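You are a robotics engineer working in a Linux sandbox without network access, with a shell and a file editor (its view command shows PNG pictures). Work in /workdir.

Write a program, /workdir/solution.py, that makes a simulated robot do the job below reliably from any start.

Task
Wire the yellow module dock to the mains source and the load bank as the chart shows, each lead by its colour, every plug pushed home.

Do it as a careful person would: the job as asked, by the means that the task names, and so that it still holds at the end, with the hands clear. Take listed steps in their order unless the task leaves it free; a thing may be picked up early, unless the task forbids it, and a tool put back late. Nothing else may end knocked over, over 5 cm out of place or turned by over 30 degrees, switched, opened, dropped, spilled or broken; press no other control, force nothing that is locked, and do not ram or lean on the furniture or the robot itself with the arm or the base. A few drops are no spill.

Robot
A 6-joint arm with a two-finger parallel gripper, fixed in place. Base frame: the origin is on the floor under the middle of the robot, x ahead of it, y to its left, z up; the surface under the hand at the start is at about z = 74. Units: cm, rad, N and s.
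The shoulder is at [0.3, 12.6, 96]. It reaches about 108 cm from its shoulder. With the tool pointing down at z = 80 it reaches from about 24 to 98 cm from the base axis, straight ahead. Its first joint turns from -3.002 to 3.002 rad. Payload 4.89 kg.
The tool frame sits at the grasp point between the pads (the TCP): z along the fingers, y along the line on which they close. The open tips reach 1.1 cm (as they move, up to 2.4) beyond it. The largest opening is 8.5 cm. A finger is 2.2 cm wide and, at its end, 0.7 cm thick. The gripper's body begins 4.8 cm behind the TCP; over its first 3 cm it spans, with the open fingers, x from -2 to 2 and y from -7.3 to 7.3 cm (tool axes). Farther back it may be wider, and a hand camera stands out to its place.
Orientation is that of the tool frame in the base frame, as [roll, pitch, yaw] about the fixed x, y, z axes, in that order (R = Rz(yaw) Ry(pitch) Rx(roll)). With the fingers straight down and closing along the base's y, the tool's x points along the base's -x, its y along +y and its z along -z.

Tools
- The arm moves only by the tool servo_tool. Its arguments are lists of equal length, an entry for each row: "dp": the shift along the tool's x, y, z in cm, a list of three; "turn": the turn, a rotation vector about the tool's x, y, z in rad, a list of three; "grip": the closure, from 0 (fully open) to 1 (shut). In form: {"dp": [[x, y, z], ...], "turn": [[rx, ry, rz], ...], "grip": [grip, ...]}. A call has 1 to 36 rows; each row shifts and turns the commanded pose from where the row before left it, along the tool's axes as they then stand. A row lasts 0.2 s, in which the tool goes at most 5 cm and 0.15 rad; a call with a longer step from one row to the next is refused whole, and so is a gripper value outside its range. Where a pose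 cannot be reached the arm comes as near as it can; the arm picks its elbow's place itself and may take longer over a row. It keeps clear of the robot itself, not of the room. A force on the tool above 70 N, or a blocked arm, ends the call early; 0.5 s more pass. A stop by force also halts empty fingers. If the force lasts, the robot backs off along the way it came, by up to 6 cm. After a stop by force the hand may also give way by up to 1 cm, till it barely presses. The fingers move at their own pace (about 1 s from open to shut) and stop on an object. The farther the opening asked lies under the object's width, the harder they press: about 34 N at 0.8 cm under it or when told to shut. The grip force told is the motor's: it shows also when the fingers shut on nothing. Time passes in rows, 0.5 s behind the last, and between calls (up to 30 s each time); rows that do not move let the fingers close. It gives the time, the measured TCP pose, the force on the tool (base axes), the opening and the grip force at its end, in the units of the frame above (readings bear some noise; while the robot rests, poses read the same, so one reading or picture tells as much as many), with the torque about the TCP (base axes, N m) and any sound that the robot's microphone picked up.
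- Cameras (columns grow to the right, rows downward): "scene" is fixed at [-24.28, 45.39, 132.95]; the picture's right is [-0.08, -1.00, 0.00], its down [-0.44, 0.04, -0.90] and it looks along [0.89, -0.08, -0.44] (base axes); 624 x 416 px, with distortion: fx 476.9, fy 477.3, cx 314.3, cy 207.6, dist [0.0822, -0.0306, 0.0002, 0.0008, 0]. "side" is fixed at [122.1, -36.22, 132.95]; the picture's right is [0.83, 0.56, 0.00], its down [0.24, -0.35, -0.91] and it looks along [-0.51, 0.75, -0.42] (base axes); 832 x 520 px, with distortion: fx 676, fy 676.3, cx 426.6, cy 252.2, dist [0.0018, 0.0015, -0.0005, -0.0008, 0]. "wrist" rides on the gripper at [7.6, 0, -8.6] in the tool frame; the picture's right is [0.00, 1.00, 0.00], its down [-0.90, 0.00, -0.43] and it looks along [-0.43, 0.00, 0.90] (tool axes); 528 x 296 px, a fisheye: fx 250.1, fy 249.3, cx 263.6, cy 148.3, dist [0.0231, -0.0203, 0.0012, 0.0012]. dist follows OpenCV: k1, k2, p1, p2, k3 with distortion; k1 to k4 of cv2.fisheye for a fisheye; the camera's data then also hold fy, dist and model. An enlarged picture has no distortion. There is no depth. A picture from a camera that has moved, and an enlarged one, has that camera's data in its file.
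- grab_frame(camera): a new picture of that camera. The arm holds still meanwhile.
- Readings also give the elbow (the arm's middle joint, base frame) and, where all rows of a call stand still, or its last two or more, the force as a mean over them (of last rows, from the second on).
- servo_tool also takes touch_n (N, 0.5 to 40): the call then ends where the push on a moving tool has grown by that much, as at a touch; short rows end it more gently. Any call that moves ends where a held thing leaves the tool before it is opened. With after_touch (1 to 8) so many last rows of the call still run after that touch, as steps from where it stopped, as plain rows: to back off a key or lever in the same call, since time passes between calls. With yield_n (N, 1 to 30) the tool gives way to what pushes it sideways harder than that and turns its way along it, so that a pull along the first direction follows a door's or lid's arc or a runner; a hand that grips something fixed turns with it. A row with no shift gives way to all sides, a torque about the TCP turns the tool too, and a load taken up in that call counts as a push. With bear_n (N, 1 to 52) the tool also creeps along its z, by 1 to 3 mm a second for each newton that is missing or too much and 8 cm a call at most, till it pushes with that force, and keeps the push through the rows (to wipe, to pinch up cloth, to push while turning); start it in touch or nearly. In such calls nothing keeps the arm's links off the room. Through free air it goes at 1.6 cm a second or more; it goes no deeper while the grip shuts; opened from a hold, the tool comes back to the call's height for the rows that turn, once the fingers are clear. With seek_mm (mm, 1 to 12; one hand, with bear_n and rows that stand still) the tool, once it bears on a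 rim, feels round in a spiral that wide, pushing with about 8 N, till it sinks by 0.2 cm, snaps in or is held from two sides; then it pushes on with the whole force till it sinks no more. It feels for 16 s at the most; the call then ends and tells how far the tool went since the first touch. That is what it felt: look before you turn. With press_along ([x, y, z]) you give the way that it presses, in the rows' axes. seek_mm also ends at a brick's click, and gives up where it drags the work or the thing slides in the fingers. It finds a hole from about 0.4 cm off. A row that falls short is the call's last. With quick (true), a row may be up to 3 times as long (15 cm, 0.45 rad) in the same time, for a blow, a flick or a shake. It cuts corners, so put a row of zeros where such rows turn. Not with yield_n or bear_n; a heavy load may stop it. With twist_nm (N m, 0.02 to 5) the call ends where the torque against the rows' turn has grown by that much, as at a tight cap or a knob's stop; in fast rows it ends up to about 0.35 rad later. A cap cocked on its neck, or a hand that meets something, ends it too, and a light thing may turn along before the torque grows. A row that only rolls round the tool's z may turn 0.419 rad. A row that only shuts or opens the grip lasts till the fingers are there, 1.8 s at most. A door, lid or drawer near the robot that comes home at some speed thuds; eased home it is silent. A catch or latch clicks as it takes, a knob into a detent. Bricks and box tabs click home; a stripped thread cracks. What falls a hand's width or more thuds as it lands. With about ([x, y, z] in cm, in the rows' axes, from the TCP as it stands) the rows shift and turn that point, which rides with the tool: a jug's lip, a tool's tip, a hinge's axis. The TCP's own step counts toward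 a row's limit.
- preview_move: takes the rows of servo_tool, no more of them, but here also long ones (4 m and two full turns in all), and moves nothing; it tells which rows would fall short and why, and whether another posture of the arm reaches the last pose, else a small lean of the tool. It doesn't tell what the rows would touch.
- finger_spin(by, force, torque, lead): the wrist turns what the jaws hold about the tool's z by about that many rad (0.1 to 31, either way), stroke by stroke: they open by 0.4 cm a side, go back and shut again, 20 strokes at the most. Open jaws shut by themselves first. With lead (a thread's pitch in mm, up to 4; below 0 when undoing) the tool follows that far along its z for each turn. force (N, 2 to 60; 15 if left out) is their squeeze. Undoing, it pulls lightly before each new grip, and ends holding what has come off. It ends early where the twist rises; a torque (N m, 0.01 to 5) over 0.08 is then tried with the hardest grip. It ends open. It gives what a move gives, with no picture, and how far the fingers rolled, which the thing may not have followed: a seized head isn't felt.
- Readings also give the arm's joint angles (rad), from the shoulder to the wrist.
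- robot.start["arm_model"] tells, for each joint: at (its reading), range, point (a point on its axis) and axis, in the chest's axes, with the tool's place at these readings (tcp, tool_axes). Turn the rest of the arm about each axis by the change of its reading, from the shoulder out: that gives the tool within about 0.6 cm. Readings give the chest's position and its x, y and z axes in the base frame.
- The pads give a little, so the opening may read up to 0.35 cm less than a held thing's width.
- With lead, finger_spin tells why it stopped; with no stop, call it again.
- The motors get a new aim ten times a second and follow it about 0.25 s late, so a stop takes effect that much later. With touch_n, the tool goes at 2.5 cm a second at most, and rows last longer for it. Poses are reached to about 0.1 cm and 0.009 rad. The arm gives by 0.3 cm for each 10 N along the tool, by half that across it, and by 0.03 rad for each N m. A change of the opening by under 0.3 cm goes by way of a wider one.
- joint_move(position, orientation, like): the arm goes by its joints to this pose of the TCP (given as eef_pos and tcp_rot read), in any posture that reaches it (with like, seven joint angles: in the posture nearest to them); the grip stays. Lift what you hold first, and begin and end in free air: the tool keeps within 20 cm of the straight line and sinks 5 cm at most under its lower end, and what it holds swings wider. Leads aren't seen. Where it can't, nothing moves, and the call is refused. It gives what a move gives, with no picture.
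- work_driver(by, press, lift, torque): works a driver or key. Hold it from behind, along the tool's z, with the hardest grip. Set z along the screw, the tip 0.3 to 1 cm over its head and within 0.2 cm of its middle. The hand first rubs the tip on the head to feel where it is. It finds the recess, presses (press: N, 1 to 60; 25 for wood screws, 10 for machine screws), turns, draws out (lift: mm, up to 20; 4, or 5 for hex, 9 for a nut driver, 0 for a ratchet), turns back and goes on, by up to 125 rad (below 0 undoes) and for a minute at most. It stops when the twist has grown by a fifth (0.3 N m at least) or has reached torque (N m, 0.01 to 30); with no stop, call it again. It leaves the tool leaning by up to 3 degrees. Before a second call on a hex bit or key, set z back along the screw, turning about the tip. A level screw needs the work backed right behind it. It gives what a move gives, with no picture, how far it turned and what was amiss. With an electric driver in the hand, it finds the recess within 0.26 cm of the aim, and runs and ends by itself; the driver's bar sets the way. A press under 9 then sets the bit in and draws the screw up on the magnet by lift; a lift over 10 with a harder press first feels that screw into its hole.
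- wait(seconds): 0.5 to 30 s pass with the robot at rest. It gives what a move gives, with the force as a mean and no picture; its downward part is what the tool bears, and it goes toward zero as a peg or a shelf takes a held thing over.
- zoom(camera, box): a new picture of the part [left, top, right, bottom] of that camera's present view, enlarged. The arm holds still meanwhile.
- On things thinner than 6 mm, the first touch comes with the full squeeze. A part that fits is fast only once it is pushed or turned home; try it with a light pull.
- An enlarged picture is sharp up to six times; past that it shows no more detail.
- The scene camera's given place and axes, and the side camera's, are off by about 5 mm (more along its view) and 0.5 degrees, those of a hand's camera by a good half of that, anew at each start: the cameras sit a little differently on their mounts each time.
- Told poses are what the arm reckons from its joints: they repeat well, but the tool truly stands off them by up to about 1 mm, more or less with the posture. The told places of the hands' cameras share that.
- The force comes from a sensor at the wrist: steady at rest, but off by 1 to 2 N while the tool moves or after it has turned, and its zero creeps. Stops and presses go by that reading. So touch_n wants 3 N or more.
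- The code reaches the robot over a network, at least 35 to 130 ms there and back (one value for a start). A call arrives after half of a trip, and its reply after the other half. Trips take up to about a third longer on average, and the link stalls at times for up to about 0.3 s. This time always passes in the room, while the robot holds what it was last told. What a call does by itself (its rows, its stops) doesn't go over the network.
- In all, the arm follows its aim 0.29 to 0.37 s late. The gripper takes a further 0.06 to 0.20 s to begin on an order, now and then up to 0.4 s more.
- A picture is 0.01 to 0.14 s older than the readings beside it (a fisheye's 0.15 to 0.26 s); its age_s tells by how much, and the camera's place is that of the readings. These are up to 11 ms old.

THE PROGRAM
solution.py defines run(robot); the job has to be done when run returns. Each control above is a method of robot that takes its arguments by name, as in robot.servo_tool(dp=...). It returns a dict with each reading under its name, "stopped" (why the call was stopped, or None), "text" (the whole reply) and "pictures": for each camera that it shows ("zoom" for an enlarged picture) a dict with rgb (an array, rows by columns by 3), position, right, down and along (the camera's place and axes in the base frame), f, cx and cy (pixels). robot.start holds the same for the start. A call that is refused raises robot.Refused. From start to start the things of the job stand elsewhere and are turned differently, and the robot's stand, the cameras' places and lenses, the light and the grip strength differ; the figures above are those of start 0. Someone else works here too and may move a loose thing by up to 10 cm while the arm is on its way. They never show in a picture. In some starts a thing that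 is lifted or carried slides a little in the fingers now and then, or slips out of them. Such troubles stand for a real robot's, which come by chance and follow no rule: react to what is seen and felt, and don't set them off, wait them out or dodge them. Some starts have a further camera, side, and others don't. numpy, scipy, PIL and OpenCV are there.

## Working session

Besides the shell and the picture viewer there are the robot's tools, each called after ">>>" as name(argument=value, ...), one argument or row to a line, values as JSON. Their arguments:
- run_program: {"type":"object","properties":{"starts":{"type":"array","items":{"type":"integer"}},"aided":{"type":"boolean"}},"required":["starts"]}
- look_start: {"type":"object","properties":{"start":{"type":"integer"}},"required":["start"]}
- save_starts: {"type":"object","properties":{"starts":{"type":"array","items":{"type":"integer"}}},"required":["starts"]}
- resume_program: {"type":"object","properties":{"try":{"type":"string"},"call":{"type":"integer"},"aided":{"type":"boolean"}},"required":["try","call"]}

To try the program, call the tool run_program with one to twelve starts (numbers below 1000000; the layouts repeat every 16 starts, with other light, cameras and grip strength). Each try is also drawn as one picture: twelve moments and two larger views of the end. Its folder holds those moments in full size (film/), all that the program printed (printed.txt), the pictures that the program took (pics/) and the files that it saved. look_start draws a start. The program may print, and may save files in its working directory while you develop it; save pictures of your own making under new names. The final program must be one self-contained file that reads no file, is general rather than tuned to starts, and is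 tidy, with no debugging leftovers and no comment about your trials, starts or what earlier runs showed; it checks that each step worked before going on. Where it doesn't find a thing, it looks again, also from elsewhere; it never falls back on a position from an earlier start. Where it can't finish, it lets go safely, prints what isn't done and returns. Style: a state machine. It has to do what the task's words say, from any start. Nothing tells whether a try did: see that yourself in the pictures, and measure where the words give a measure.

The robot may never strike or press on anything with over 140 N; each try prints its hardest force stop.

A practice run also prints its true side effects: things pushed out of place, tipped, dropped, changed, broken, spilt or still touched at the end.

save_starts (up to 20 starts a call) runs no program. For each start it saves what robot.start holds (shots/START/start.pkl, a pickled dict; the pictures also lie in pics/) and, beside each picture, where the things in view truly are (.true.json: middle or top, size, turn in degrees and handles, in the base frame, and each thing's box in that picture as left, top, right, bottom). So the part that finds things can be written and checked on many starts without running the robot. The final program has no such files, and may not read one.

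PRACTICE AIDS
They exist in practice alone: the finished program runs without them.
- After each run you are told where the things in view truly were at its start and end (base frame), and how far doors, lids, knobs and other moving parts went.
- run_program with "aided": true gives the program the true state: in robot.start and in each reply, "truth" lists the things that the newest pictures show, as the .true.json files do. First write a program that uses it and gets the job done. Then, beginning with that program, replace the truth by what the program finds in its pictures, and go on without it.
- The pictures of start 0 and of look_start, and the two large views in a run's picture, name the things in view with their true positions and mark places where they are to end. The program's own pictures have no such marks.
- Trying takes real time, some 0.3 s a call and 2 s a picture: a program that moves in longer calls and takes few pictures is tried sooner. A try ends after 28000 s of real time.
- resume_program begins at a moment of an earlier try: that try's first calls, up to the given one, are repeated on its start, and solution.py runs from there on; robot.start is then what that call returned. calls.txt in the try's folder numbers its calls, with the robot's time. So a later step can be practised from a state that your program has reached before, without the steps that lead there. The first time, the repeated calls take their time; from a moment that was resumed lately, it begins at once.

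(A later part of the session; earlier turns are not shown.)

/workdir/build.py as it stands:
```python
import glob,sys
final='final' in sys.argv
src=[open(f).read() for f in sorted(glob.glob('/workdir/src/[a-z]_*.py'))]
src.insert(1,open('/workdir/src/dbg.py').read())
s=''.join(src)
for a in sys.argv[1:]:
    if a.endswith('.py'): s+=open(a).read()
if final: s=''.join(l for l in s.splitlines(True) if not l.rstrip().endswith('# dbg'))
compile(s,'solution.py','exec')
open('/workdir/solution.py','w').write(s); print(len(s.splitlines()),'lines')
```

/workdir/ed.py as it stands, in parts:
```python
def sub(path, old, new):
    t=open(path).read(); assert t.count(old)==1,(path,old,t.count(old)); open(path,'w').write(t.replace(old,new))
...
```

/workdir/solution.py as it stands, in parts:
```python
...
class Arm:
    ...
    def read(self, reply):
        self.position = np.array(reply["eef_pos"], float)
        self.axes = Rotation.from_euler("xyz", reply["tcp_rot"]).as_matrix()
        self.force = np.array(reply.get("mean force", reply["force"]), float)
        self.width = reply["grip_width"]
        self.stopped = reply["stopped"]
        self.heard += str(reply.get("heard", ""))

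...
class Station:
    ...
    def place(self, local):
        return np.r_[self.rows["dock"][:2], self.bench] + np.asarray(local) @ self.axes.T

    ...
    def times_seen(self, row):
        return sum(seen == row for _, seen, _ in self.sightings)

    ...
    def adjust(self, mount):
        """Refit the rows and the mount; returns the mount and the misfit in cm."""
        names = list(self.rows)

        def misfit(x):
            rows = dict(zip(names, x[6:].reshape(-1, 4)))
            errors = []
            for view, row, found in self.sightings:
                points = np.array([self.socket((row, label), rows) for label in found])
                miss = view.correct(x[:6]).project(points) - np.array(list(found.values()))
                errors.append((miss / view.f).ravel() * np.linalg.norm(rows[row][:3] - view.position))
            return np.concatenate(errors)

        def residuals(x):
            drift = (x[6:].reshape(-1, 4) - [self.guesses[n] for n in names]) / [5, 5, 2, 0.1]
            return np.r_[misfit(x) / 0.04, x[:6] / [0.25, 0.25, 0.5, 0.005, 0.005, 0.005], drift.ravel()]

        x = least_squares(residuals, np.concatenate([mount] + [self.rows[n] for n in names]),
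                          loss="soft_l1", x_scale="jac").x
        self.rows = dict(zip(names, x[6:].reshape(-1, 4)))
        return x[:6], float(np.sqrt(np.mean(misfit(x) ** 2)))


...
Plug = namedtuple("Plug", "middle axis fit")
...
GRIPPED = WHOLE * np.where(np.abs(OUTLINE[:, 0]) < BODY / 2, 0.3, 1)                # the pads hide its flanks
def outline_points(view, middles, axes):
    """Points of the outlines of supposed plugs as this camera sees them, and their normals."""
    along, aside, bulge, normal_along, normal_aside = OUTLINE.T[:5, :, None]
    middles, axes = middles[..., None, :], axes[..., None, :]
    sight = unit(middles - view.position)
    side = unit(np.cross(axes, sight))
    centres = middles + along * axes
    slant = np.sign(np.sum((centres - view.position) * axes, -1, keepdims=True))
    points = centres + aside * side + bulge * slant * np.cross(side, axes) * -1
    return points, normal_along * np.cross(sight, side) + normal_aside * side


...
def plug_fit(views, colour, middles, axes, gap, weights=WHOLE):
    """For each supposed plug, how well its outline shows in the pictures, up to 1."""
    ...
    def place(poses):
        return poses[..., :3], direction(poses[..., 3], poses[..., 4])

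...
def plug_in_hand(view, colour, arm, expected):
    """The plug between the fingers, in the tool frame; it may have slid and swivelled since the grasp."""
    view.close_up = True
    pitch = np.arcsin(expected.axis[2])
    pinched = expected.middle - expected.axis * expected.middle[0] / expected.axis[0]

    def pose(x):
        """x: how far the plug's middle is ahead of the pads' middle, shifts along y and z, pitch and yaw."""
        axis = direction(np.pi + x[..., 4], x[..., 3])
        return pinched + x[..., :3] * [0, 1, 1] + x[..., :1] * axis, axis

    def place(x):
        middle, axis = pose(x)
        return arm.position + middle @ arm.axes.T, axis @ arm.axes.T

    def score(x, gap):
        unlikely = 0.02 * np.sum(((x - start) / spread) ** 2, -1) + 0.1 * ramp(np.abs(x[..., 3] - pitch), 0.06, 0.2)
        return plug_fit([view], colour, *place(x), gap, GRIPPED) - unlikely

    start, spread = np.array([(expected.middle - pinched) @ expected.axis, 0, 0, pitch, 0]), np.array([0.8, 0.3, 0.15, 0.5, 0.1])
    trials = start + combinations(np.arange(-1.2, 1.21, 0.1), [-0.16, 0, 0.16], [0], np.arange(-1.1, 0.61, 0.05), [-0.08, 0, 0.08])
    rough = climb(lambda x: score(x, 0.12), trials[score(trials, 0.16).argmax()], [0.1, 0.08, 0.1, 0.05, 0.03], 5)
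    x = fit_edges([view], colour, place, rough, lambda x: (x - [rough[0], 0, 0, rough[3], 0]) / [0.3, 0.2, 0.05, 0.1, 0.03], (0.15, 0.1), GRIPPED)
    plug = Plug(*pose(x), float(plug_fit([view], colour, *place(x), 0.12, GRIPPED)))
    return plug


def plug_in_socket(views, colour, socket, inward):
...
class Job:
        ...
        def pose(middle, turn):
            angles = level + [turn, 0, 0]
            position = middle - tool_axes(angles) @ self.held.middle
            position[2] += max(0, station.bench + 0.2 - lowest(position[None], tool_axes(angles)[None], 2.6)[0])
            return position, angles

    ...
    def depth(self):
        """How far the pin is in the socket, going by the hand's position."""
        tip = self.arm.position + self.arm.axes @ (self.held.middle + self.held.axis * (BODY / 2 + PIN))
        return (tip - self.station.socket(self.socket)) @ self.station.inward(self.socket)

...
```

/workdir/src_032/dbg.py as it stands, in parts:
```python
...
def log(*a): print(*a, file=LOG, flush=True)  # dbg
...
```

```bash
cd /workdir && sed -n 850,1220p solution.py
```

```text
        return np.sqrt(np.sum(inside * weight + 2.5 * snared, 1)) / 3

    def lift_clear(self, position, angles, opening):
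        """The position, raised as far as it takes for the hand to be clear of the bench and all on it."""
        positions = position + np.arange(30.0)[:, None] * UP
        axes = np.repeat(tool_axes(angles)[None], len(positions), 0)
        return positions[np.argmax((self.clearance(positions, axes, opening) > 1) & (lowest(positions, axes, opening) > self.station.bench + 1))]

    def repeats(self, positions, axes):
        """How often a grasp like this one has failed."""
        tips, count = positions + axes[:, :, 2] * TIPS, np.zeros(len(positions))
        for grasp in self.failed:
            tried = tool_axes(grasp.angles)
            apart = np.linalg.norm(tips - grasp.position - tried[:, 2] * TIPS, axis=1) + 2 * np.linalg.norm(axes - tried, axis=(1, 2))
            count += 1 / (1 + (apart / 1.5) ** 2)
        return count


def plug_frame(axis):
    side = unit(np.cross(UP, axis))
    return np.stack([axis, side, np.cross(axis, side)], -1)


def grasps_across(part, room, kind, facing, turn, opening, radius, rolls, leans, shifts, awkward, balls=None):
    """Grasps across a plug or a piece of cable of that radius, as deep as the bench allows.

    With a turn the fingers come down askew and wider apart, and turn the part as they close.
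    awkward gives the cost from roll, lean, shift along the part and the pads' reach past its axis.
    """
    roll, lean, shift = combinations(rolls, leans, shifts).T
    opening += 2.2 * abs(np.tan(turn)) + 2 * radius * (1 / np.cos(turn) - 1)
    heading = np.full(len(roll), turn + (facing < 0) * np.pi)
    axes = plug_frame(part.axis) @ Rotation.from_euler("ZXY", np.column_stack([heading, roll, -lean])).as_matrix() @ FINGERS_DOWN
    positions = part.middle + shift[:, None] * part.axis - axes[:, :, 2] * (TIPS - 0.5)
    sink = (room.station.bench + 0.1 - lowest(positions, axes, opening)).clip(0) / np.maximum(-axes[:, 2, 2], 0.1)
    positions = positions - axes[:, :, 2] * sink[:, None]
    cost = awkward(roll, lean, shift, 0.5 - sink + 0.6 * np.abs(np.tan(lean))) + room.repeats(positions, axes)
    keep = np.isfinite(cost) & ~room.meets_plug(positions, axes, opening, part)
    positions, axes, cost = positions[keep], axes[keep], cost[keep]
    gap = room.clearance(positions, axes, opening)
    positions, axes, cost = positions[gap > 0.3], axes[gap > 0.3], (cost + 0.8 * ramp(gap, 1.2, 0.3))[gap > 0.3]
    cost = cost + room.clutter(positions, axes, opening, balls)
    return [Grasp(positions[i], tool_angles(axes[i]), opening, float(cost[i]), kind, turn) for i in np.argsort(cost)[:12]]


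def shallow(overlap, good, least):
    """The cost of pads that barely reach past the axis of what they take."""
    return np.where(overlap < least, np.inf, 2.5 * ramp(overlap, good, least))


def firm_grasps(plug, room, turns):
    """Grasps across the plug's body from which it can be pushed into a socket."""
    for turn, opening in combinations(turns, [3.2, 2.3]):
        def awkward(roll, lean, shift, overlap):
            return (4 * (lean - 0.2) ** 2 + 2 * roll ** 2 + 0.4 * (shift + 0.5) ** 2 + 0.3 * (3.2 - opening)
                    + (1.0 + 2 * lean) * abs(turn) + shallow(overlap, 0.45, 0.18))

        yield from grasps_across(plug, room, "firm", 1, turn, opening, BODY_RADIUS, np.linspace(-0.3, 0.3, 11),
                                 [0.0, 0.1, 0.2, 0.3, 0.4], [-0.1, -0.5, -1.0, -1.4], awkward)


def shifting_grasps(plug, room):
    """Holds of any kind on the plug, its pin or its sleeve, good enough to draw it aside."""
    holds = [(2.2, BODY_RADIUS, [-1.6, -0.6, 0.5, 1.5]), (1.5, 0.35, [-3.8, 3.2])]
    for facing, turn in combinations([1, -1], [0.0, -0.45, 0.45, -0.75, 0.75, -0.95, 0.95]):
        for opening, radius, shifts in holds:
            def awkward(roll, lean, shift, overlap):
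                return (SHIFTING_COST + lean ** 2 + 2 * roll ** 2 + 0.05 * shift ** 2 + 0.1 * (facing < 0)
                        + 0.8 * turn ** 2 + shallow(overlap, 0.35, 0.05))

            yield from grasps_across(plug, room, "plug", facing, turn, opening, radius, np.linspace(-0.3, 0.3, 7),
                                     np.linspace(-0.45, 0.6, 8), shifts, awkward)


def cable_pieces(balls, bench, cost):
    """Short straight pieces of a cable on or near the bench, those at the least costly places first."""
    balls = balls[(balls[:, 2] < bench + 5) & (balls[:, 3] > 0.1) & (balls[:, 3] < 0.42)]
    pieces = []
    for ball in balls[np.argsort(cost(balls[:, :3]) - 5 * balls[:, 3])]:
        near = balls[np.linalg.norm(balls[:, :3] - ball[:3], axis=1) < 1.4]
        if len(pieces) < 12 and len(near) > 9 and all(np.linalg.norm(piece.middle - ball[:3]) > 1.8 for piece in pieces):
            middle = np.average(near[:, :3], 0, near[:, 3] ** 2)
            _, spread, ways = np.linalg.svd(near[:, :2] - middle[:2])
            if spread[1] < 0.35 * spread[0]:
                pieces.append(Plug(middle, np.r_[ways[0], 0.0], 1.0))
    return pieces


def cable_grasps(room, colour, cost, origin, facings):
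    """Pinches on a lead's cable, by which its plug can be towed.

    cost tells which places are better; a facing of -1 has the camera on the side away from the origin.
    """
    for piece in cable_pieces(room.cloud[colour], room.station.bench, cost):
        piece = piece._replace(axis=piece.axis * np.copysign(1, piece.axis @ (piece.middle - origin)))
        others = room.balls[np.linalg.norm(np.cross((room.balls[:, :3] - piece.middle) * [1, 1, 0.4], piece.axis), axis=1) > 0.6]
        for facing, turn in combinations(facings, [0.0, -0.7, 0.7]):
            def awkward(roll, lean, shift, overlap):
                return SHIFTING_COST + 0.8 + lean ** 2 + 0.1 * cost(piece.middle) + 0.8 * turn ** 2

            yield from grasps_across(piece, room, "cable", facing, turn, 2.2, 0.3, [0.0], np.linspace(-0.45, 0.6, 8), [0.0], awkward, others)


def best_in_reach(grasps, kinematics):
    return next((grasp for grasp in sorted(grasps, key=lambda grasp: grasp.cost)[:80] if kinematics.reaches(grasp.position, grasp.angles)), None)


def plan_grasp(plug, colour, room, kinematics):
    """The least awkward grasp in reach; each further family is tried only if it may be better."""
    def astray(points):
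        offsets = points - plug.middle + plug.axis * (BODY / 2 + 2)
        return np.linalg.norm(offsets, axis=-1) + 3 * np.linalg.norm(np.cross(offsets, plug.axis), axis=-1)

    best = None
    for least, family in [(0.0, firm_grasps(plug, room, [0.0])), (0.5, firm_grasps(plug, room, [-0.3, 0.3, -0.55, 0.55, -0.75, 0.75])),
                          (SHIFTING_COST, shifting_grasps(plug, room)), (SHIFTING_COST + 1, cable_grasps(room, colour, astray, plug.middle, [1, -1]))]:
        if best is None or best.cost > least:
            best = best_in_reach([*family, *filter(None, [best])], kinematics) or best
    return best


def plan_place(plug, room, pose, arm, anchors, swing, sweep):
    """The tool's pose for laying a plug in a free place near where it lay.

    pose gives the tool's position and angles from the plug's middle and its turn, which is swing at
    the most. anchors are the fitted ends of its lead. With sweep the hand goes there along the bench.
    """
    station = room.station
    here = station.local(plug.middle)
    right, inward, turn = combinations(np.clip(here[0], -40, 36) + np.arange(-12.0, 12.1, 2), np.arange(BENCH_EDGE + 6, -8.9, 1),
                                       np.arange(-swing, swing + 0.01, 0.3)).T
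    middles, heading = station.place(np.column_stack([right, inward, 0 * turn + BODY_RADIUS])), bearing(plug.axis) + turn
    axes = plug_frame(direction(heading)) @ tool_axes([0, 0, 0.2])
    positions = middles - axes[:, :, 2] * (TIPS - 0.5)
    way = np.hypot(right - here[0], inward - here[1])
    cost = (room.clutter(positions, axes, 4.5) + 2 * ramp(room.clearance(positions, axes, 3.2), 3.0, 0.5) + 0.12 * way
            + 0.5 * (4.0 * sweep - way).clip(0) + 0.4 * np.abs(turn) + 0.3 * (wrap(heading - station.heading) / 1.5) ** 2
            + 0.8 * ramp(inward, BENCH_EDGE + 11, BENCH_EDGE + 6)
            + sum((np.linalg.norm(middles - anchor, axis=1) - LEAD_REACH).clip(0) for anchor in anchors))
    options = []
    for i in np.argsort(cost)[:80]:
        position, angles = pose(middles[i], turn[i])
        path = np.linspace(np.r_[position, angles], np.r_[arm.position, arm.angles], 4, endpoint=False)[:4 if sweep else 1]
        hand = path[:, :3], np.array([tool_axes(step[3:]) for step in path]), 3.0
        if room.clearance(*hand)[0] > 0.5 and arm.kinematics.reaches(position, angles):
            options.append((cost[i] + room.clutter(*hand).max(), position, angles))
    return min(options, key=lambda option: option[0])[1:] if options else pose(station.place([0.6 * here[0], -18, BODY_RADIUS]), 0.0)


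# ---------------------------------------------------------------- the job

# The chart: each lead's two sockets, the one away from the dock first.
WIRING = {"yellow": [("source", "U"), ("dock", "U")],
          "red": [("source", "W"), ("dock", "W")],
          "green": [("source", "V"), ("dock", "V")],
          "brown": [("load", "+"), ("dock", "+")],
          "blue": [("load", "-"), ("dock", "-")]}
# Views of the socket rows: row, turn from straight on, lean, distance.
SURVEY_VIEWS = [("dock", 0.0, 0.6, 27), ("dock", 0.6, 0.2, 29), ("source", 0.5, 0.2, 24), ("source", -0.4, 0.4, 24),
                ("dock", -0.6, 0.2, 29), ("load", -0.6, 0.25, 24), ("load", 0.3, 0.45, 24)]
# Where to look for the plugs of the source's leads (mirrored for the load's), in station coordinates.
SEARCH_PLACES = [(-11, -13, 0), (-32, -13, 0), (11, -13, 0), (-18, -30, 0), (-11, -5, 0)]
# Where to look for the cable of a plug that does not show.
TRACE_PLACES = [(-18, -25, 0), (-42, -25, 0), (8, -25, 0), (-16, -12, 0)]
# Turn, roll and lean of the hand at which a cable that has caught on it slides off.
SHEDDING = [(0, 0.9, 0), (0, -0.9, 0), (0, 0, 1.3), (1.5, 0, 1.3), (-1.5, 0, 1.3), (0, 0, -0.7), (0, 1.3, 0.3), (0, -1.3, 0.3)]
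KNUCKLES = np.array([2.0, 0.0, -9.0])     # in the tool frame
# Offsets (to the right, up) at which the pin feels for the hole.
POKES = [(0, 0), (0, -0.4), (0, 0.4), (0, -0.8), (0, 0.8), (0.35, 0.2), (-0.35, 0.2), (0.35, -0.2), (-0.35, -0.2)]
SHUT, NOTHING, CABLE, LOOSE = 0.0, 0.2, 0.5, 3.0      # openings
TRAVEL_HEIGHT, CARRY_HEIGHT, HAUL_HEIGHT, FREE_HEIGHT = 23.0, 17.0, 26.0, 31.0
HOME_WITHIN = 0.16          # how far a plug that is home may seem to stand out
CLEARLY = 0.7               # a fit above this leaves no doubt
TRIES_PER_LEAD = 20

# A loose plug that could be taken next, and the leads whose cables would hang over it.
Option = namedtuple("Option", "cost colour plug under")


class Caught(Exception):
    """A cable has caught on the hand and does not come off."""


class State(Enum):
    SURVEY = auto()     # find the sockets
    CHOOSE = auto()     # find the loose plugs and pick the next one
    INSPECT = auto()    # look at it closely and plan the grasp
    TRACE = auto()      # a plug does not show, so plan a pinch on its cable
    GRASP = auto()
    HAUL = auto()       # bring that plug back onto the bench by its cable
    SET_DOWN = auto()   # lay it where it can be taken better
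    CARRY = auto()      # bring it before its socket and see how it lies in the fingers
    ENTER = auto()      # feel the pin into the hole
    PUSH = auto()       # push it home, let go and look
    REGRIP = auto()     # take hold of a plug that is in its socket but not home
    CHECK = auto()      # look at all the sockets once more
    FINISH = auto()


class Job:
    def __init__(self, robot):
        self.robot, self.arm = robot, Arm(robot)
        self.station = None
        self.fitted = {}                # socket -> colour of the plug in it
        self.proud = {}                 # socket -> how far its plug stands out
        self.tries, self.misses, self.pushes, self.asides = Counter(), Counter(), Counter(), Counter()
        self.traced = Counter()         # (lead, plugs fitted by then) -> how often its cable was sought
        self.failed = []                # grasps not to be repeated
        self.make_room_for = None       # the socket out of whose way the chosen plug is to be laid
        self.moved = None               # the lead that was last taken hold of
        self.checks, self.roll = 0, 0.0
        self.colour = self.socket = self.plug = self.grasp = self.held = self.room = None
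        self.overview, self.found = [], []

    def run(self):
        state = State.SURVEY
        try:
            while state is not State.FINISH:
                state = getattr(self, "on_" + state.name.lower())()
            self.on_finish()
        except (Caught, self.robot.Refused) as trouble:
            self.arm.grip(LOOSE)
            print("Not done:", "; ".join([str(trouble)] + self.faults()) + ".")

    # ------------------------------------------------------------ moving and looking

    def travel(self, position, angles, opening=None):
        """Go somewhere over the top of everything on the bench; tells whether nothing was in the way."""
        arm, height = self.arm, BENCH_ABOUT + TRAVEL_HEIGHT
        if arm.wary:
            self.come_free()
        up, over = np.r_[arm.aim[:2], max(arm.aim[2], height)], np.r_[position[:2], max(position[2], height)]
        above = [(arm.kinematics.in_reach(*pose), pose[1]) for pose in [(up, arm.angles), (over, angles)]]
        if not arm.follow(above + [(position, angles)], opening=opening) and not arm.stopped and arm.position[2] > height - 2:
            arm.swing(above[1][0] + UP * 6, angles)
            arm.move(position, angles)
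        arm.wary = bool(arm.stopped and self.fitted)
        return not arm.stopped

    def look(self, point, angles, distance, half, slope=0.25):
        """A picture of a point, from the nearest pose to the wanted one that is in reach."""
        for ease in (0.0, 0.25, 0.5, 0.75, 1.0):
            for lean in (0.0, 0.15, -0.15, -0.3, -0.45):
                eased = np.array(angles) + ease * np.array([0, -0.15 - angles[1], 0]) + [0, 0, lean]
                position = self.arm.viewpoint(point, eased, distance - 3 * ease, slope)
                position[2] = max(position[2], BENCH_ABOUT + TRAVEL_HEIGHT - 1)
                if self.arm.kinematics.reaches(position, eased):
                    return self.arm.picture(point, half) if self.travel(position, eased) else None
        return None

    def look_around(self, point, half, distance, variant=0):
        """Pictures of a point from three sides; each variant looks from other places."""
        sides = [[(0.35, -0.1), (0.0, 0.42), (-0.35, -0.1)], [(0.45, 0.3), (0.0, -0.1), (-0.45, 0.3)],
                 [(0.2, 0.0), (0.15, 0.6), (-0.3, 0.45)]][variant % 3]
        views = [self.look(point, [self.station.heading, roll, lean], distance, half)
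                 for roll, lean in (sides if self.arm.angles[1] >= 0 else sides[::-1])]
        return [view for view in views if view]

    def back_out(self, opening, distance=16.0):
        """Let go and draw the hand back along the fingers."""
        self.arm.grip(opening)
        self.arm.wary = True
        self.arm.move(self.arm.kinematics.in_reach(self.arm.position - self.arm.axes[:, 2] * distance, self.arm.angles))

    def come_free(self):
        """Rise gently; if a cable has caught on the hand, slacken it and tilt the hand till it slides off."""
        arm, station, room = self.arm, self.station, Room(self.station, self.fitted)
        for tilt in SHEDDING * 2:
            arm.move(arm.kinematics.in_reach(np.r_[arm.position[:2], max(arm.position[2], station.bench + FREE_HEIGHT)], arm.angles))
            if not arm.stopped:
                arm.wary = False
                return
            knuckles = arm.position + arm.axes @ KNUCKLES + unit(arm.force + 1e-6) * 7
            knuckles -= station.axes[:, 1] * max(station.local(knuckles)[1] + 10, 0)
            for part in ([arm.angles], np.linspace(arm.angles, np.add(tilt, [station.heading, 0, 0]), 6)[1:]):
                arm.follow([(room.lift_clear(knuckles - tool_axes(angles) @ KNUCKLES, angles, arm.opening), angles) for angles in part])
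        raise Caught("a cable has caught on the hand")

    def is_loose(self, points):
        """Whether a loose plug could have its middle at these points."""
        local = self.station.local(points)
        free = (local[..., 1] < 4) & (local[..., 1] > BENCH_EDGE - 3) & (np.min([box_distance(local, box) for box in FURNITURE], 0) > 0.0)
        free &= box_distance(local, DOCK_BAR) > 2.0
        for socket in self.fitted:
            free &= np.linalg.norm(points - self.station.socket(socket) + self.station.inward(socket) * 3, axis=-1) > 3.0
        return free

    def open_sockets(self, colour):
        return [socket for socket in WIRING[colour] if socket not in self.fitted]

    def side(self, colour):
        """1 for a lead of the source, -1 for one of the load, whose places are mirrored."""
        return 1 if WIRING[colour][0][0] == "source" else -1

    def holding(self):
        return 2 * BODY_RADIUS - 0.3 < self.arm.width < 2 * BODY_RADIUS + 0.15

    # ------------------------------------------------------------ finding the sockets

    def sight_row(self, row, turn, lean, distance):
        """Look at a row of sockets and refit the station; tells how many sockets showed."""
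        station = self.station
        known = any(seen == row for _, seen, _ in station.sightings)
        if not known and row != "dock":
            station.expect(row)
        pose = station.rows[row]
        half = max(map(abs, ROWS[row].values())) + (4 if known else 8)
        view = self.look(pose[:3], [pose[3] + turn, 0, lean], distance, half, 0.05)
        found = find_row(view, pose, ROWS[row], 2 if known else 6) if view else {}
        if len(found) >= (1 if known else max(2, len(ROWS[row]) - 2)) or (found and row != "dock" and station.agrees(view, row, found)):
            station.sightings.append((view, row, found))
            self.arm.mount, misfit = station.adjust(self.arm.mount)
            return len(found)
        return 0

    def dock_guesses(self):
        """Rough poses of the dock: from the fixed cameras first, then from a sweep with the wrist camera."""
        for camera in ("scene", "side"):
            if camera in self.robot.start["pictures"]:
                yield find_dock(View(self.robot.start["pictures"][camera]))
        for heading in (0.6, 0.0, 1.2, -0.6, -1.2):
            self.travel(direction(heading) * 50 + UP * (BENCH_ABOUT + 42), [heading, 0, 0.1])
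            for camera in ("wrist", "scene"):
                yield find_dock(View(self.robot.grab_frame(camera=camera)["pictures"][camera]))

    def on_survey(self):
        for pose, fit in self.dock_guesses():
            if fit > 0.4:
                self.station, self.arm.mount = Station(pose), np.zeros(6)
                if self.sight_row("dock", 0.0, 0.1, 34) or self.sight_row("dock", 0.2, 0.35, 38):
                    break
        else:
            self.station = None
            return State.FINISH
        for view in SURVEY_VIEWS:
            self.sight_row(*view)
        for row in ROWS:
            for turn, lean in [(0.0, 0.55), (-0.3, 0.1), (0.4, 0.3), (-0.7, 0.5)]:
                if self.station.times_seen(row) < 2:
                    self.sight_row(row, turn, lean, 26)
        return State.CHOOSE

    # ------------------------------------------------------------ choosing and taking a plug

    def pending(self):
        """The leads still to be worked on, on one side of the dock at a time."""
        leads = [colour for colour, sockets in WIRING.items() if self.open_sockets(colour)
                 and self.tries[colour] < TRIES_PER_LEAD and self.station.times_seen(sockets[0][0])]
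        leads.sort(key=lambda colour: self.misses[colour] // 3)
        return [colour for colour in leads if WIRING[colour][0][0] == WIRING[leads[0]][0][0]]

    def loose_plugs(self, views, leads):
        """The plugs of these leads in the pictures, without faint ghosts of the fitted ones."""
        station, found = self.station, []
        for colour in leads:
            fitted = [Plug(station.socket(socket) - station.inward(socket) * BODY / 2, station.inward(socket), 1.0)
                      for socket in WIRING[colour] if socket in self.fitted]
            plugs = [plug for plug in find_plugs(views, colour, station.bench, self.is_loose)
                     if plug.fit > CLEARLY or not any(covers(other, plug, views) for other in fitted)]
            found += [(colour, plug) for plug in plugs[:2 - len(fitted)]]
        return found

    def search(self, leads):
        """Find the loose plugs of these leads, going on to further places till any shows clearly."""
        best = 0.0, [], []
        for place in SEARCH_PLACES:
            around = self.station.place(np.multiply(place, [self.side(leads[0]), 1, 1]))
            views = self.look_around(around, 23, 40, self.misses[leads[0]] // 2)
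            found = self.loose_plugs(views, leads)
            best = max(best, (max([plug.fit for _, plug in found], default=0.0), found, views), key=lambda result: result[0])
            if best[0] > CLEARLY:
```

```bash
cd /workdir && sed -n 1220,1570p solution.py
```

```text
            if best[0] > CLEARLY:
                break
        _, self.found, self.overview = best

    def would_hinder(self, lead, plug, grasp):
        """Whether the cable of that lead, once it hangs from the dock, would make this plug hard to take."""
        arc = arc_balls(self.station, WIRING[lead][1])
        room = Room(self.station, self.fitted, {"arc": np.repeat(arc, 10, 0)}, [other for _, other in self.found])
        return not grasp or (touches(grasp, arc) and all(other.cost > 1.5 for other in firm_grasps(plug, room, [0.0])))

    def on_choose(self):
        """Finish a lead before the next, from the panels outward, but hang no cable over a loose plug."""
        leads, station = self.pending(), self.station
        if not leads:
            return State.CHECK
        self.search(leads)
        found = self.found
        for lead in leads:
            if all(colour != lead for colour, _ in found) and not (found and self.traced[lead, len(self.fitted)]):
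                self.colour = lead
                return State.TRACE
        room = Room(station, self.fitted, plugs=[plug for _, plug in found], failed=self.failed)
        options = []
        for colour, plug in found:
            grasp, inward = plan_grasp(plug, colour, room, self.arm.kinematics), station.local(plug.middle)[1]
            under = [lead for lead in leads if lead != colour and WIRING[lead][1] not in self.fitted
                     and self.asides[colour] < 2 and self.misses[colour] < 4 and self.would_hinder(lead, plug, grasp)]
            # A lead that is half fitted springs about when others move it, so it has the right of way.
            urgency = (len(self.open_sockets(colour)) == 1) * (5 + 4 * (colour == self.moved) + 6 * ramp(inward, -20, -26))
            cost = (grasp.cost if grasp else 5.0) - 0.3 * inward + 6 * (1 - plug.fit) + 2 * self.misses[colour] - 2 * bool(under) - urgency
            options.append(Option(cost, colour, plug, under))
        options.sort(key=lambda option: option.cost)
        blocked = {lead for option in options for lead in option.under if len(self.open_sockets(lead)) == 1}
        choice = next((option for option in options if option.colour not in blocked), options[0])
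        self.colour, self.plug, self.make_room_for = choice.colour, choice.plug, None
        self.socket = self.open_sockets(self.colour)[0]
        if self.colour in blocked and choice.under:
            self.make_room_for = WIRING[choice.under[0]][1]
            self.asides[self.colour] += 1
        self.tries[self.colour] += 1
        return State.INSPECT

    def missed(self):
        self.misses[self.colour] += 1
        return State.CHOOSE

    def on_inspect(self):
        station = self.station
        views = self.look_around(self.plug.middle, 11, 35, self.misses[self.colour] // 2)
        found = self.loose_plugs(views, [lead for lead in WIRING if self.open_sockets(lead)])
        options = []
        for colour, plug in found:
            if colour == self.colour and plug.fit > 0.6 - 0.03 * self.misses[colour]:
                cloud = cloud_round_plug(views, self.overview, station, colour, plug)
                room = Room(station, self.fitted, cloud, [other for _, other in found], self.failed)
                grasp = plan_grasp(plug, colour, room, self.arm.kinematics)
                if grasp:
                    apart = min(np.linalg.norm(plug.middle - self.plug.middle), 4.0)
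                    options.append((grasp.cost + 0.5 * apart - 6 * plug.fit, plug, grasp, room))
        if not options:
            return self.missed()
        _, self.plug, self.grasp, self.room = min(options, key=lambda option: option[0])
        return State.GRASP

    def on_trace(self):
        """Plan a pinch where the lead runs over the bench's edge or, with nothing else left to do, far from its socket."""
        station, origin = self.station, self.station.socket(WIRING[self.colour][0]) + self.station.axes[:, 1] * 20
        self.plug = self.grasp = None

        def from_edge(points):
            return ramp(np.abs(station.local(points)[..., 1] - BENCH_EDGE - 1.3), 0.0, 4.0)

        def cost(points):
            return 40 * from_edge(points) - np.linalg.norm(points - origin, axis=-1)

        for place in TRACE_PLACES[:1] if self.found else TRACE_PLACES:
            around = station.place(np.multiply(place, [self.side(self.colour), 1, 1]))
            cloud = cable_cloud(self.look_around(around, 23, 40), station, around, 20.0, 13.0, dict.fromkeys(HUES))
            room = Room(station, self.fitted, cloud, failed=self.failed)
            grasp = best_in_reach(cable_grasps(room, self.colour, cost, origin, [-1]), self.arm.kinematics)
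            at_edge = grasp and from_edge(grasp.position) < 0.8
            if at_edge or (grasp and not self.found and (not self.grasp or grasp.cost < self.grasp.cost)):
                self.grasp, self.room = grasp, room
            if at_edge:
                break
        if self.grasp or not self.found:
            self.tries[self.colour] += 2 if self.grasp else 5
        if not self.grasp:
            self.traced[self.colour, len(self.fitted)] += 1
            self.misses[self.colour] += 0 if self.found else 3
            return State.CHOOSE
        return State.GRASP

    def give_up_grasp(self):
        self.failed.append(self.grasp)
        self.back_out(self.grasp.opening)
        return self.missed()

    def on_grasp(self):
        arm, grasp, plug = self.arm, self.grasp, self.plug
        position, way = grasp.position, tool_axes(grasp.angles)[:, 2]
        if not self.travel(arm.kinematics.in_reach(position - way * 20, grasp.angles), grasp.angles, grasp.opening):
            return self.give_up_grasp()
        arm.wary = touches(grasp, self.room.balls[self.room.balls[:, 2] > self.station.bench + 5], 1.5)
        if not arm.move(position - way * 8, grasp.angles) or not arm.move(position - way * 4, grasp.angles, touch_n=10):
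            return self.give_up_grasp()
        if grasp.kind != "cable":
            plug = plug_nearby(arm.picture(plug.middle, 5.5, fingers_hide=False), self.colour, plug)
            if plug.fit < 0.55 * self.plug.fit:
                return self.give_up_grasp()
            position = position + plug.middle - self.plug.middle
        push = 5 + 2 * min(self.misses[self.colour], 3)
        arm.move(position - way * 1.8, grasp.angles, touch_n=push + 1, rest=1)
        if not arm.stopped:
            arm.move(position, grasp.angles, touch_n=push, step=0.4)
        short = (position - arm.position) @ way
        if short > (0.3 if grasp.kind == "cable" else 0.6):
            return self.give_up_grasp()
        arm.grip(SHUT, yield_n=15)
        if arm.width < (NOTHING if grasp.kind == "cable" else CABLE):
            return self.give_up_grasp()
        self.moved, self.misses[self.colour] = self.colour, 0
        if plug is None:
            return State.HAUL
        middle, axis = plug.middle, plug.axis
        if grasp.kind != "cable":
            pivot, turn = position + way * (TIPS - 0.5), rotvec(UP * grasp.turn)
            middle, axis = pivot + turn @ (middle - pivot), turn @ axis
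        self.plug, between = Plug(middle, axis, plug.fit), [1, grasp.kind == "cable", 1]
        self.held = Plug(arm.axes.T @ (middle - arm.position) * between, unit(arm.axes.T @ axis * between), 1.0)
        if grasp.kind == "firm" and short < 0.3 and self.holding() and not self.make_room_for:
            return State.CARRY
        self.failed.append(grasp)
        return State.SET_DOWN

    def on_haul(self):
        """Lift the cable till its plug hangs free, swing it round its socket and lay it down along the panels."""
        arm, station, side = self.arm, self.station, self.side(self.colour)
        right, inward, _ = station.local(arm.position)
        anchor = station.local(station.socket(WIRING[self.colour][0]))[0]
        far = anchor + side * np.sqrt(max(np.hypot(right - anchor, inward) - 3, 24) ** 2 - 16 ** 2)
        angles = [station.heading + side * 1.8, 0, 0]
        arm.wary = False
        arm.move(arm.position + UP * 1.5, step=0.5)
        arm.follow([(arm.kinematics.in_reach(station.place([right, -24, HAUL_HEIGHT]), arm.angles), arm.angles),
                    (station.place([far, -16, HAUL_HEIGHT - 2]), angles)], touch_n=7)
        arm.move(station.place([far - 7 * side, -16, 3.5]), angles, touch_n=7)
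        self.failed.append(self.grasp)
        self.back_out(2.4)
        return State.CHOOSE

    def on_set_down(self):
        """Lay the held plug in a free place near where it was taken from."""
        arm, station, grasp = self.arm, self.station, self.grasp
        carried = arm.position[2] > station.bench + 7 and np.linalg.norm(arm.position - grasp.position) > 3
        around = station.place([station.local(self.plug.middle)[0], -16, 0])
        cloud = cable_cloud(self.overview, station, around, 14.0, 13.0, {lead: None for lead in HUES if lead != self.colour})
        if self.make_room_for:
            cloud["arc"] = np.repeat(arc_balls(station, self.make_room_for) + [0, 0, 0, 1.0], 20, 0)
        level = grasp.angles * [1, not carried, 1]
        if grasp.kind != "cable":
            level[2] = np.clip(np.arctan(-self.held.axis[2] / self.held.axis[0]), min(level[2], 0), 0.6)

        def pose(middle, turn):
            angles = level + [turn, 0, 0]
            position = middle - tool_axes(angles) @ self.held.middle
            position[2] += max(0, station.bench + 0.2 - lowest(position[None], tool_axes(angles)[None], 2.6)[0])
            return position, angles

        anchors = [station.socket(socket) for socket in WIRING[self.colour] if socket in self.fitted]
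        position, angles = plan_place(self.plug, Room(station, self.fitted, cloud), pose, arm, anchors,
                                      0.3 if grasp.kind == "cable" else 0.9, not carried)
        clear = arm.position + UP * 1.0 - station.axes[:, 1] * np.clip(station.local(arm.position)[1] + 9, 0, 5)
        if carried:
            height = station.bench + CARRY_HEIGHT
            arm.follow([(np.r_[clear[:2], height], arm.angles), (np.r_[position[:2], height], angles)], step=2.0, turn=0.1)
        arm.wary = True
        if arm.width > NOTHING and arm.follow([(clear, arm.angles)] * (not carried) + [(position + UP * 2.0, angles)],
                                              step=1.0, turn=0.06, touch_n=8):
            arm.move(position, angles, touch_n=4, step=0.5)
        self.back_out(max(arm.width + 1.0, 2.4))
        return State.CHOOSE

    # ------------------------------------------------------------ plugging in

    def socket_pose(self, depth, offset=(0, 0)):
        """The tool's pose with the held plug on the socket's axis and its pin that far in."""
        inward = self.station.inward(self.socket)
        tip = self.station.socket(self.socket) + inward * depth + self.station.axes @ [offset[0], 0, offset[1]]
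        angles = np.array([bearing(inward) - np.arcsin(self.held.axis[1]), self.roll, np.arcsin(self.held.axis[2])])
        return self.tip_pose(tip, angles)

    def tip_pose(self, tip, angles):
        return tip - tool_axes(angles) @ (self.held.middle + self.held.axis * (BODY / 2 + PIN)), angles

    def depth(self):
        """How far the pin is in the socket, going by the hand's position."""
        tip = self.arm.position + self.arm.axes @ (self.held.middle + self.held.axis * (BODY / 2 + PIN))
        return (tip - self.station.socket(self.socket)) @ self.station.inward(self.socket)

    def choose_roll(self):
        """Roll the hand about the plug as little as the arm's reach allows."""
        for self.roll in (0.0, -0.12, 0.12, -0.24, 0.24):
            if self.arm.kinematics.reaches(*self.socket_pose(PIN + 1.0)):
                return True
        self.roll = 0.0
        return False

    def on_carry(self):
        arm, station = self.arm, self.station
        self.choose_roll()
        lifted = arm.position - arm.axes[:, 2] * 5
        right, inward, _ = station.local(lifted)
        tip = station.socket(self.socket) - station.inward(self.socket) * 12 + UP * 3
        position, angles = self.tip_pose(tip, self.socket_pose(0)[1] - [0, 0, 0.45])
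        arm.follow([(lifted, arm.angles), (station.place([right, min(inward, -10), CARRY_HEIGHT]), arm.angles),
                    (np.r_[position[:2], max(position[2], station.bench + CARRY_HEIGHT)], angles), (position, angles)],
                   step=2.0, turn=0.1)
        if arm.width < NOTHING:
            arm.grip(LOOSE)
            return State.CHOOSE
        if arm.stopped or not self.holding():
            return State.SET_DOWN
        sightings = []
        for step in (np.zeros(3), UP * 3, station.axes @ [3, -2, 0]):
            if step.any():
                arm.move(arm.position + step, step=1.5)
            view = arm.picture(arm.position + arm.axes @ [-1.0, 0, 1.6], 4.2, fingers_hide=False)
            sightings.append(plug_in_hand(view, self.colour, arm, self.held))
            if sightings[-1].fit > 0.8:
                break
        self.held = max(sightings, key=lambda plug: plug.fit)
        lean, reach = np.arcsin(self.held.axis[2]), BODY / 2 - self.held.middle[0]
        if self.held.fit < 0.5 or not -0.08 < lean < 0.58 or reach < 1.45 or abs(self.held.axis[1]) > 0.1 or not self.choose_roll():
            return State.SET_DOWN
        return State.ENTER

    def on_enter(self):
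        arm, inward = self.arm, self.station.inward(self.socket)
        position, angles = self.socket_pose(-3.0, (0, 1.0))
        arm.move(position, angles, step=2.0, rest=0)
        for number, offset in enumerate([(0, 0)] + POKES):
            arm.move(*self.socket_pose(-0.7, offset), touch_n=10, step=1.0)
            if not arm.stopped:
                arm.move(*self.socket_pose(-0.5, offset))
                arm.move(*self.socket_pose(1.2, offset), touch_n=10, step=0.2, rest=1)
            depth = self.depth()
            if not self.holding():
                break
            if not arm.stopped or depth > (0.45 if number else 0.7):
                return State.PUSH
            if number == 0:
                # The pin's tip is on the panel, which tells how far along the line of sight it is.
                sight = unit(self.held.middle + self.held.axis * (BODY / 2 + PIN) - CAMERA_AT)
                slide = np.clip(-depth / (inward @ arm.axes @ sight), -1.0, 1.0)
                self.held = self.held._replace(middle=self.held.middle + sight * slide)
            arm.move(arm.position - inward * (1.0 + max(depth, 0)), rest=1)
        arm.move(arm.position - inward * 4)
        self.misses[self.colour] += 1
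        return State.SET_DOWN

    def on_push(self):
        arm, inward = self.arm, self.station.inward(self.socket)
        arm.heard = ""
        arm.move(arm.position + inward * (PIN + 0.7 - self.depth()), touch_n=20, step=0.2)
        stuck = arm.stopped and "snap" not in arm.heard
        arm.move(arm.position + inward * (1.2 if stuck else 0.6), touch_n=28 if stuck else 10, step=0.15)
        depth, snapped = self.depth(), "snap" in arm.heard
        arm.move(arm.position - inward * 0.4, opening=LOOSE, rest=4)
        arm.wary = True
        arm.move(arm.position + UP * 6 - inward * 0.5)
        socket = self.station.socket(self.socket)
        proud, fit = plug_in_socket([arm.picture(socket - inward * 3, 5.5, fingers_hide=False)], self.colour, socket, inward)
        self.pushes[self.socket] += 1
        self.proud.pop(self.socket, None)
        if fit < 0.45 and not snapped:
            self.fitted.pop(self.socket, None)
            return self.missed()
        self.fitted[self.socket] = self.colour
        if not snapped and proud > HOME_WITHIN:
            self.proud[self.socket] = proud
            if self.pushes[self.socket] < 6:
                return State.REGRIP
        return State.CHOOSE

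    def on_regrip(self):
        arm = self.arm
        self.held = Plug(np.array([-0.5, 0.0, TIPS - 0.5]), direction(np.pi, 0.2), 1.0)
        self.choose_roll()
        position, angles = self.socket_pose(PIN - self.proud[self.socket])
        self.travel(position + UP * 4, angles, LOOSE)
        arm.move(position, angles, touch_n=6, step=0.8)
        arm.grip(SHUT)
        if not self.holding():
            self.pushes[self.socket] += 1
            self.back_out(LOOSE, 8.0)
            return State.CHOOSE
        if self.pushes[self.socket] % 3 or self.proud[self.socket] < 0.4:
            return State.PUSH
        # Pushing has not helped, so something is in the way: draw the plug out and begin anew.
        inward = self.station.inward(self.socket)
        arm.move(arm.position - inward * 5, touch_n=25, step=0.5)
        del self.fitted[self.socket], self.proud[self.socket]
        self.plug = Plug(self.station.socket(self.socket) * [1, 1, 0] - inward * 20 + UP * (self.station.bench + BODY_RADIUS), inward, 1.0)
        self.grasp, self.make_room_for = Grasp(self.plug.middle, angles, LOOSE, 0.0, "firm", 0.0), None
        return State.CARRY

    # ------------------------------------------------------------ ending

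    def on_check(self):
        station = self.station
        self.checks += 1
        for row, labels in [("load", "-+"), ("dock", "+-"), ("dock", "UVW"), ("source", "UVW")]:
            sockets = [(row, label) for label in labels if (row, label) in self.fitted]
            if not sockets:
                continue
            middle = np.mean([station.socket(socket) - station.inward(socket) * 3 for socket in sockets], 0)
            views = self.look_around(middle, 9.5, 27)
            for socket in sockets if views else ():
                proud, fit = plug_in_socket(views, self.fitted[socket], station.socket(socket), station.inward(socket))
                self.proud.pop(socket, None)
                if fit < 0.4:
                    del self.fitted[socket]
                elif proud > HOME_WITHIN:
                    self.proud[socket] = proud
        if self.checks > 5:
            return State.FINISH
        for socket in self.proud:
            if self.pushes[socket] < 8:
                self.socket, self.colour = socket, self.fitted[socket]
                return State.REGRIP
        return State.CHOOSE if self.pending() else State.FINISH

    def faults(self):
        return [f"the {colour} plug is not {'home ' if socket in self.fitted else ''}in {' '.join(socket)}"
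                for colour, sockets in WIRING.items() for socket in sockets
                if socket not in self.fitted or socket in self.proud]

    def on_finish(self):
        if self.station is None:
            print("Not done: the yellow dock was not found, so no lead is wired.")
            return
        self.travel(self.station.place([0, -20, 36]), [self.station.heading, 0, 0], WIDEST)
        print("Not done: " + "; ".join(self.faults()) + "." if self.faults() else "All ten plugs are home.")


def run(robot):
    Job(robot).run()
```

```bash
cd /workdir && cat ed.py; ls runs | tail -15; grep -n "HARD\|unreach" summ.py; grep -n -i "unreach\|HARD" -r runs/032_start45/log.txt runs/032_start51/log.txt | cut -c1-300; grep -n "# dbg" src/*.py | cut -c1-170
```

```text
def sub(path, old, new):
    t=open(path).read(); assert t.count(old)==1,(path,old,t.count(old)); open(path,'w').write(t.replace(old,new))
def between(path, a, b, new):
    t=open(path).read(); i=t.index(a); j=t.index(b,i); open(path,'w').write(t[:i]+new+t[j:])
P='src/e_plan.py'; J='src/f_job.py'; D='src/d_plugs.py'; A='src/b_arm.py'; G='src/a_geom.py'; S='src/c_station.py'
029_start54
030_start32
031_start43
032_start45
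032_start46
032_start47
032_start48
032_start49
032_start50
032_start51
032_start52
032_start53
032_start55
032_start56
032_start59
10:        if re.search(r'passed its|blocked|fell short|unreach',sg): ck.append('HARD '+' '.join(set(re.findall(r'passed its|blocked|fell short|unreach',sg))))
runs/032_start45/log.txt:555:unreachable view [97.17 18.81 81.81] [np.float64(0.7879405215369849), 0.35, -0.1]
runs/032_start51/log.txt:492:unreachable view [93.68 22.4  81.93] [np.float64(0.7845822313922137), 0.35, -0.1]
src/b_arm.py:89:        self.time = reply["time_s"]  # dbg
src/b_arm.py:120:        log("move", self.time, self.aim, self.angles, "err", self.position - self.aim, "F", self.force, "w", self.width, self.heard, (self.stopped or "")
src/b_arm.py:138:        log("swing", self.time, self.position - position, self.stopped)  # dbg
src/b_arm.py:151:        self.shot = getattr(self, "shot", -1) + 1; log("picture", self.shot)  # dbg
src/d_plugs.py:231:    log("held", start, "->", x, "fit %.2f" % plug.fit)  # dbg
src/dbg.py:1:LOG = open("log.txt", "w")  # dbg
src/dbg.py:2:np.set_printoptions(precision=2, suppress=True, linewidth=220)  # dbg
src/dbg.py:3:def log(*a): print(*a, file=LOG, flush=True)  # dbg
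src/dbg.py:4:def save(name, x): import pickle; pickle.dump(x, open(name + ".pkl", "wb"))  # dbg
src/f_job.py:72:                log("=====" if state is State.CHOOSE else "--", state.name, self.colour, self.socket)  # dbg
src/f_job.py:103:        log("unreachable view", point, angles)  # dbg
src/f_job.py:168:            log("row", row, list(found), station.rows[row], "misfit %.3f" % misfit)  # dbg
src/f_job.py:197:        log("station", self.station.rows, self.arm.mount)  # dbg
src/f_job.py:198:        save("station", (self.station.rows, self.arm.mount))  # dbg
src/f_job.py:260:            log("plug", colour, station.local(plug.middle), plug.axis @ station.axes, "fit %.2f" % plug.fit, grasp and (round(grasp.cost, 2), grasp.kind)
src/f_job.py:292:        log("close", station.local(self.plug.middle), self.plug.axis @ station.axes, "fit %.2f" % self.plug.fit, self.grasp.kind, self.grasp.angles, "o%.
src/f_job.py:322:        log("tow", station.local(self.grasp.position), self.grasp.angles, "o%.1f t%.2f c%.2f" % (self.grasp.opening, self.grasp.turn, self.grasp.cost))  
src/f_job.py:336:        log("wary" * arm.wary)  # dbg
src/f_job.py:341:            log("hover", (plug.middle - self.plug.middle) @ plug_frame(plug.axis), "%.2f fit %.2f" % (wrap(bearing(plug.axis) - bearing(self.plug.axis)),
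src/f_job.py:380:        self.robot.grab_frame(camera="scene")  # dbg
src/f_job.py:382:        self.robot.grab_frame(camera="scene")  # dbg
src/f_job.py:385:        self.robot.grab_frame(camera="scene")  # dbg
src/f_job.py:409:        log("place", station.local(position), angles, carried)  # dbg
src/f_job.py:485:            log("poke", offset, "depth %.2f" % depth)  # dbg
src/f_job.py:512:        log("pushed", self.colour, self.socket, "depth %.2f proud %.2f fit %.2f" % (depth, proud, fit), arm.heard)  # dbg
src/f_job.py:560:                log("check", socket, "proud %.2f fit %.2f" % (proud, fit))  # dbg
```

View /workdir/start0/pics/000_scene.png

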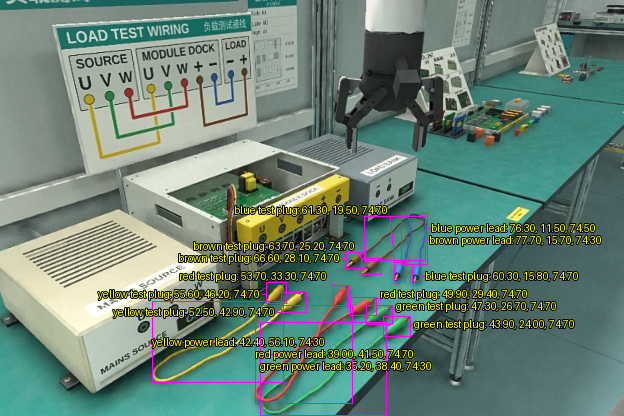

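```bash
cd /workdir && python3 - <<'E'
from ed import *
sub(D,'''    plug = Plug(*pose(x), float(plug_fit([view], colour, *place(x), 0.12, GRIPPED)))
    log("held", start, "->", x, "fit %.2f" % plug.fit)  # dbg
    return plug
''','''    log("held", start, "->", x, "fit %.2f" % plug_fit([view], colour, *place(x), 0.12, GRIPPED))  # dbg
    return Plug(*pose(x), float(plug_fit([view], colour, *place(x), 0.12, GRIPPED)))
''')
sub(D,'points = centres + aside * side + bulge * slant * np.cross(side, axes) * -1','points = centres + aside * side + bulge * slant * np.cross(axes, side)')
sub(S,'"""Refit the rows and the mount; returns the mount and the misfit in cm."""','"""Refit the rows and the mount; returns the mount."""')
sub(S,'return x[:6], float(np.sqrt(np.mean(misfit(x) ** 2)))','return x[:6]')
sub(J,'self.arm.mount, misfit = station.adjust(self.arm.mount)','self.arm.mount = station.adjust(self.arm.mount)')
sub(J,', "misfit %.3f" % misfit)',')')
sub(J,'known = any(seen == row for _, seen, _ in station.sightings)','known = station.times_seen(row) > 0')
sub(J,'        depth, snapped = self.depth(), "snap" in arm.heard\n','        depth = self.depth()  # dbg\n        snapped = "snap" in arm.heard\n')
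t=open(G).read()
open(G,'w').write('''"""Wires the yellow module dock to the mains source and the load bank.

The state machine (Job) measures the sockets with the wrist camera, then for each of the ten plugs
finds it by its colour, takes it across its body, sees how it lies in the fingers, feels its pin
into the socket, pushes it home and checks that it is. Lengths are in cm, angles in rad.
"""
'''+t)
E
python3 build.py final && python3 -m pyflakes solution.py 2>&1 | head; python3 - <<'E'
import ast,re
s=open('/workdir/solution.py').read(); t=ast.parse(s)
names=[n.name for n in ast.walk(t) if isinstance(n,(ast.FunctionDef,ast.ClassDef))]+[x.id for n in t.body if isinstance(n,ast.Assign) for g in n.targets for x in ast.walk(g) if isinstance(x,ast.Name)]
print('used once:',[n for n in names if len(re.findall(r'\b'+n+r'\b',s))<2 and not n.startswith(('on_','__'))])
# locals stored but never loaded
for f in ast.walk(t):
    if isinstance(f,ast.FunctionDef):
        st={x.id for x in ast.walk(f) if isinstance(x,ast.Name) and isinstance(x.ctx,ast.Store)}
        ld={x.id for x in ast.walk(f) if isinstance(x,ast.Name) and isinstance(x.ctx,ast.Load)}
        ar={a.arg for a in f.args.args}
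        u=(st|ar)-ld-{'_','self'}
        if u: print(f.name,u)
attrs=set(re.findall(r'self\.(\w+)',s))
print('attrs once:',[a for a in attrs if len(re.findall(r'\.'+a+r'\b',s))<2])
print(re.findall(r'.*\b(?:log|save|open|pickle|truth|dbg)\(.*',s))
print(max(len(l) for l in s.splitlines()), sum(len(l)>120 for l in s.splitlines()))
E
cp solution.py solution_final_a.py
```

```text
1572 lines
python3.13: No module named pyflakes
used once: []
awkward {'overlap', 'roll', 'shift'}
attrs once: ['is_loose', 'would_hinder', 'come_free', 'search', 'on_finish', 'forward', 'dock_guesses']
[]
151 56
```

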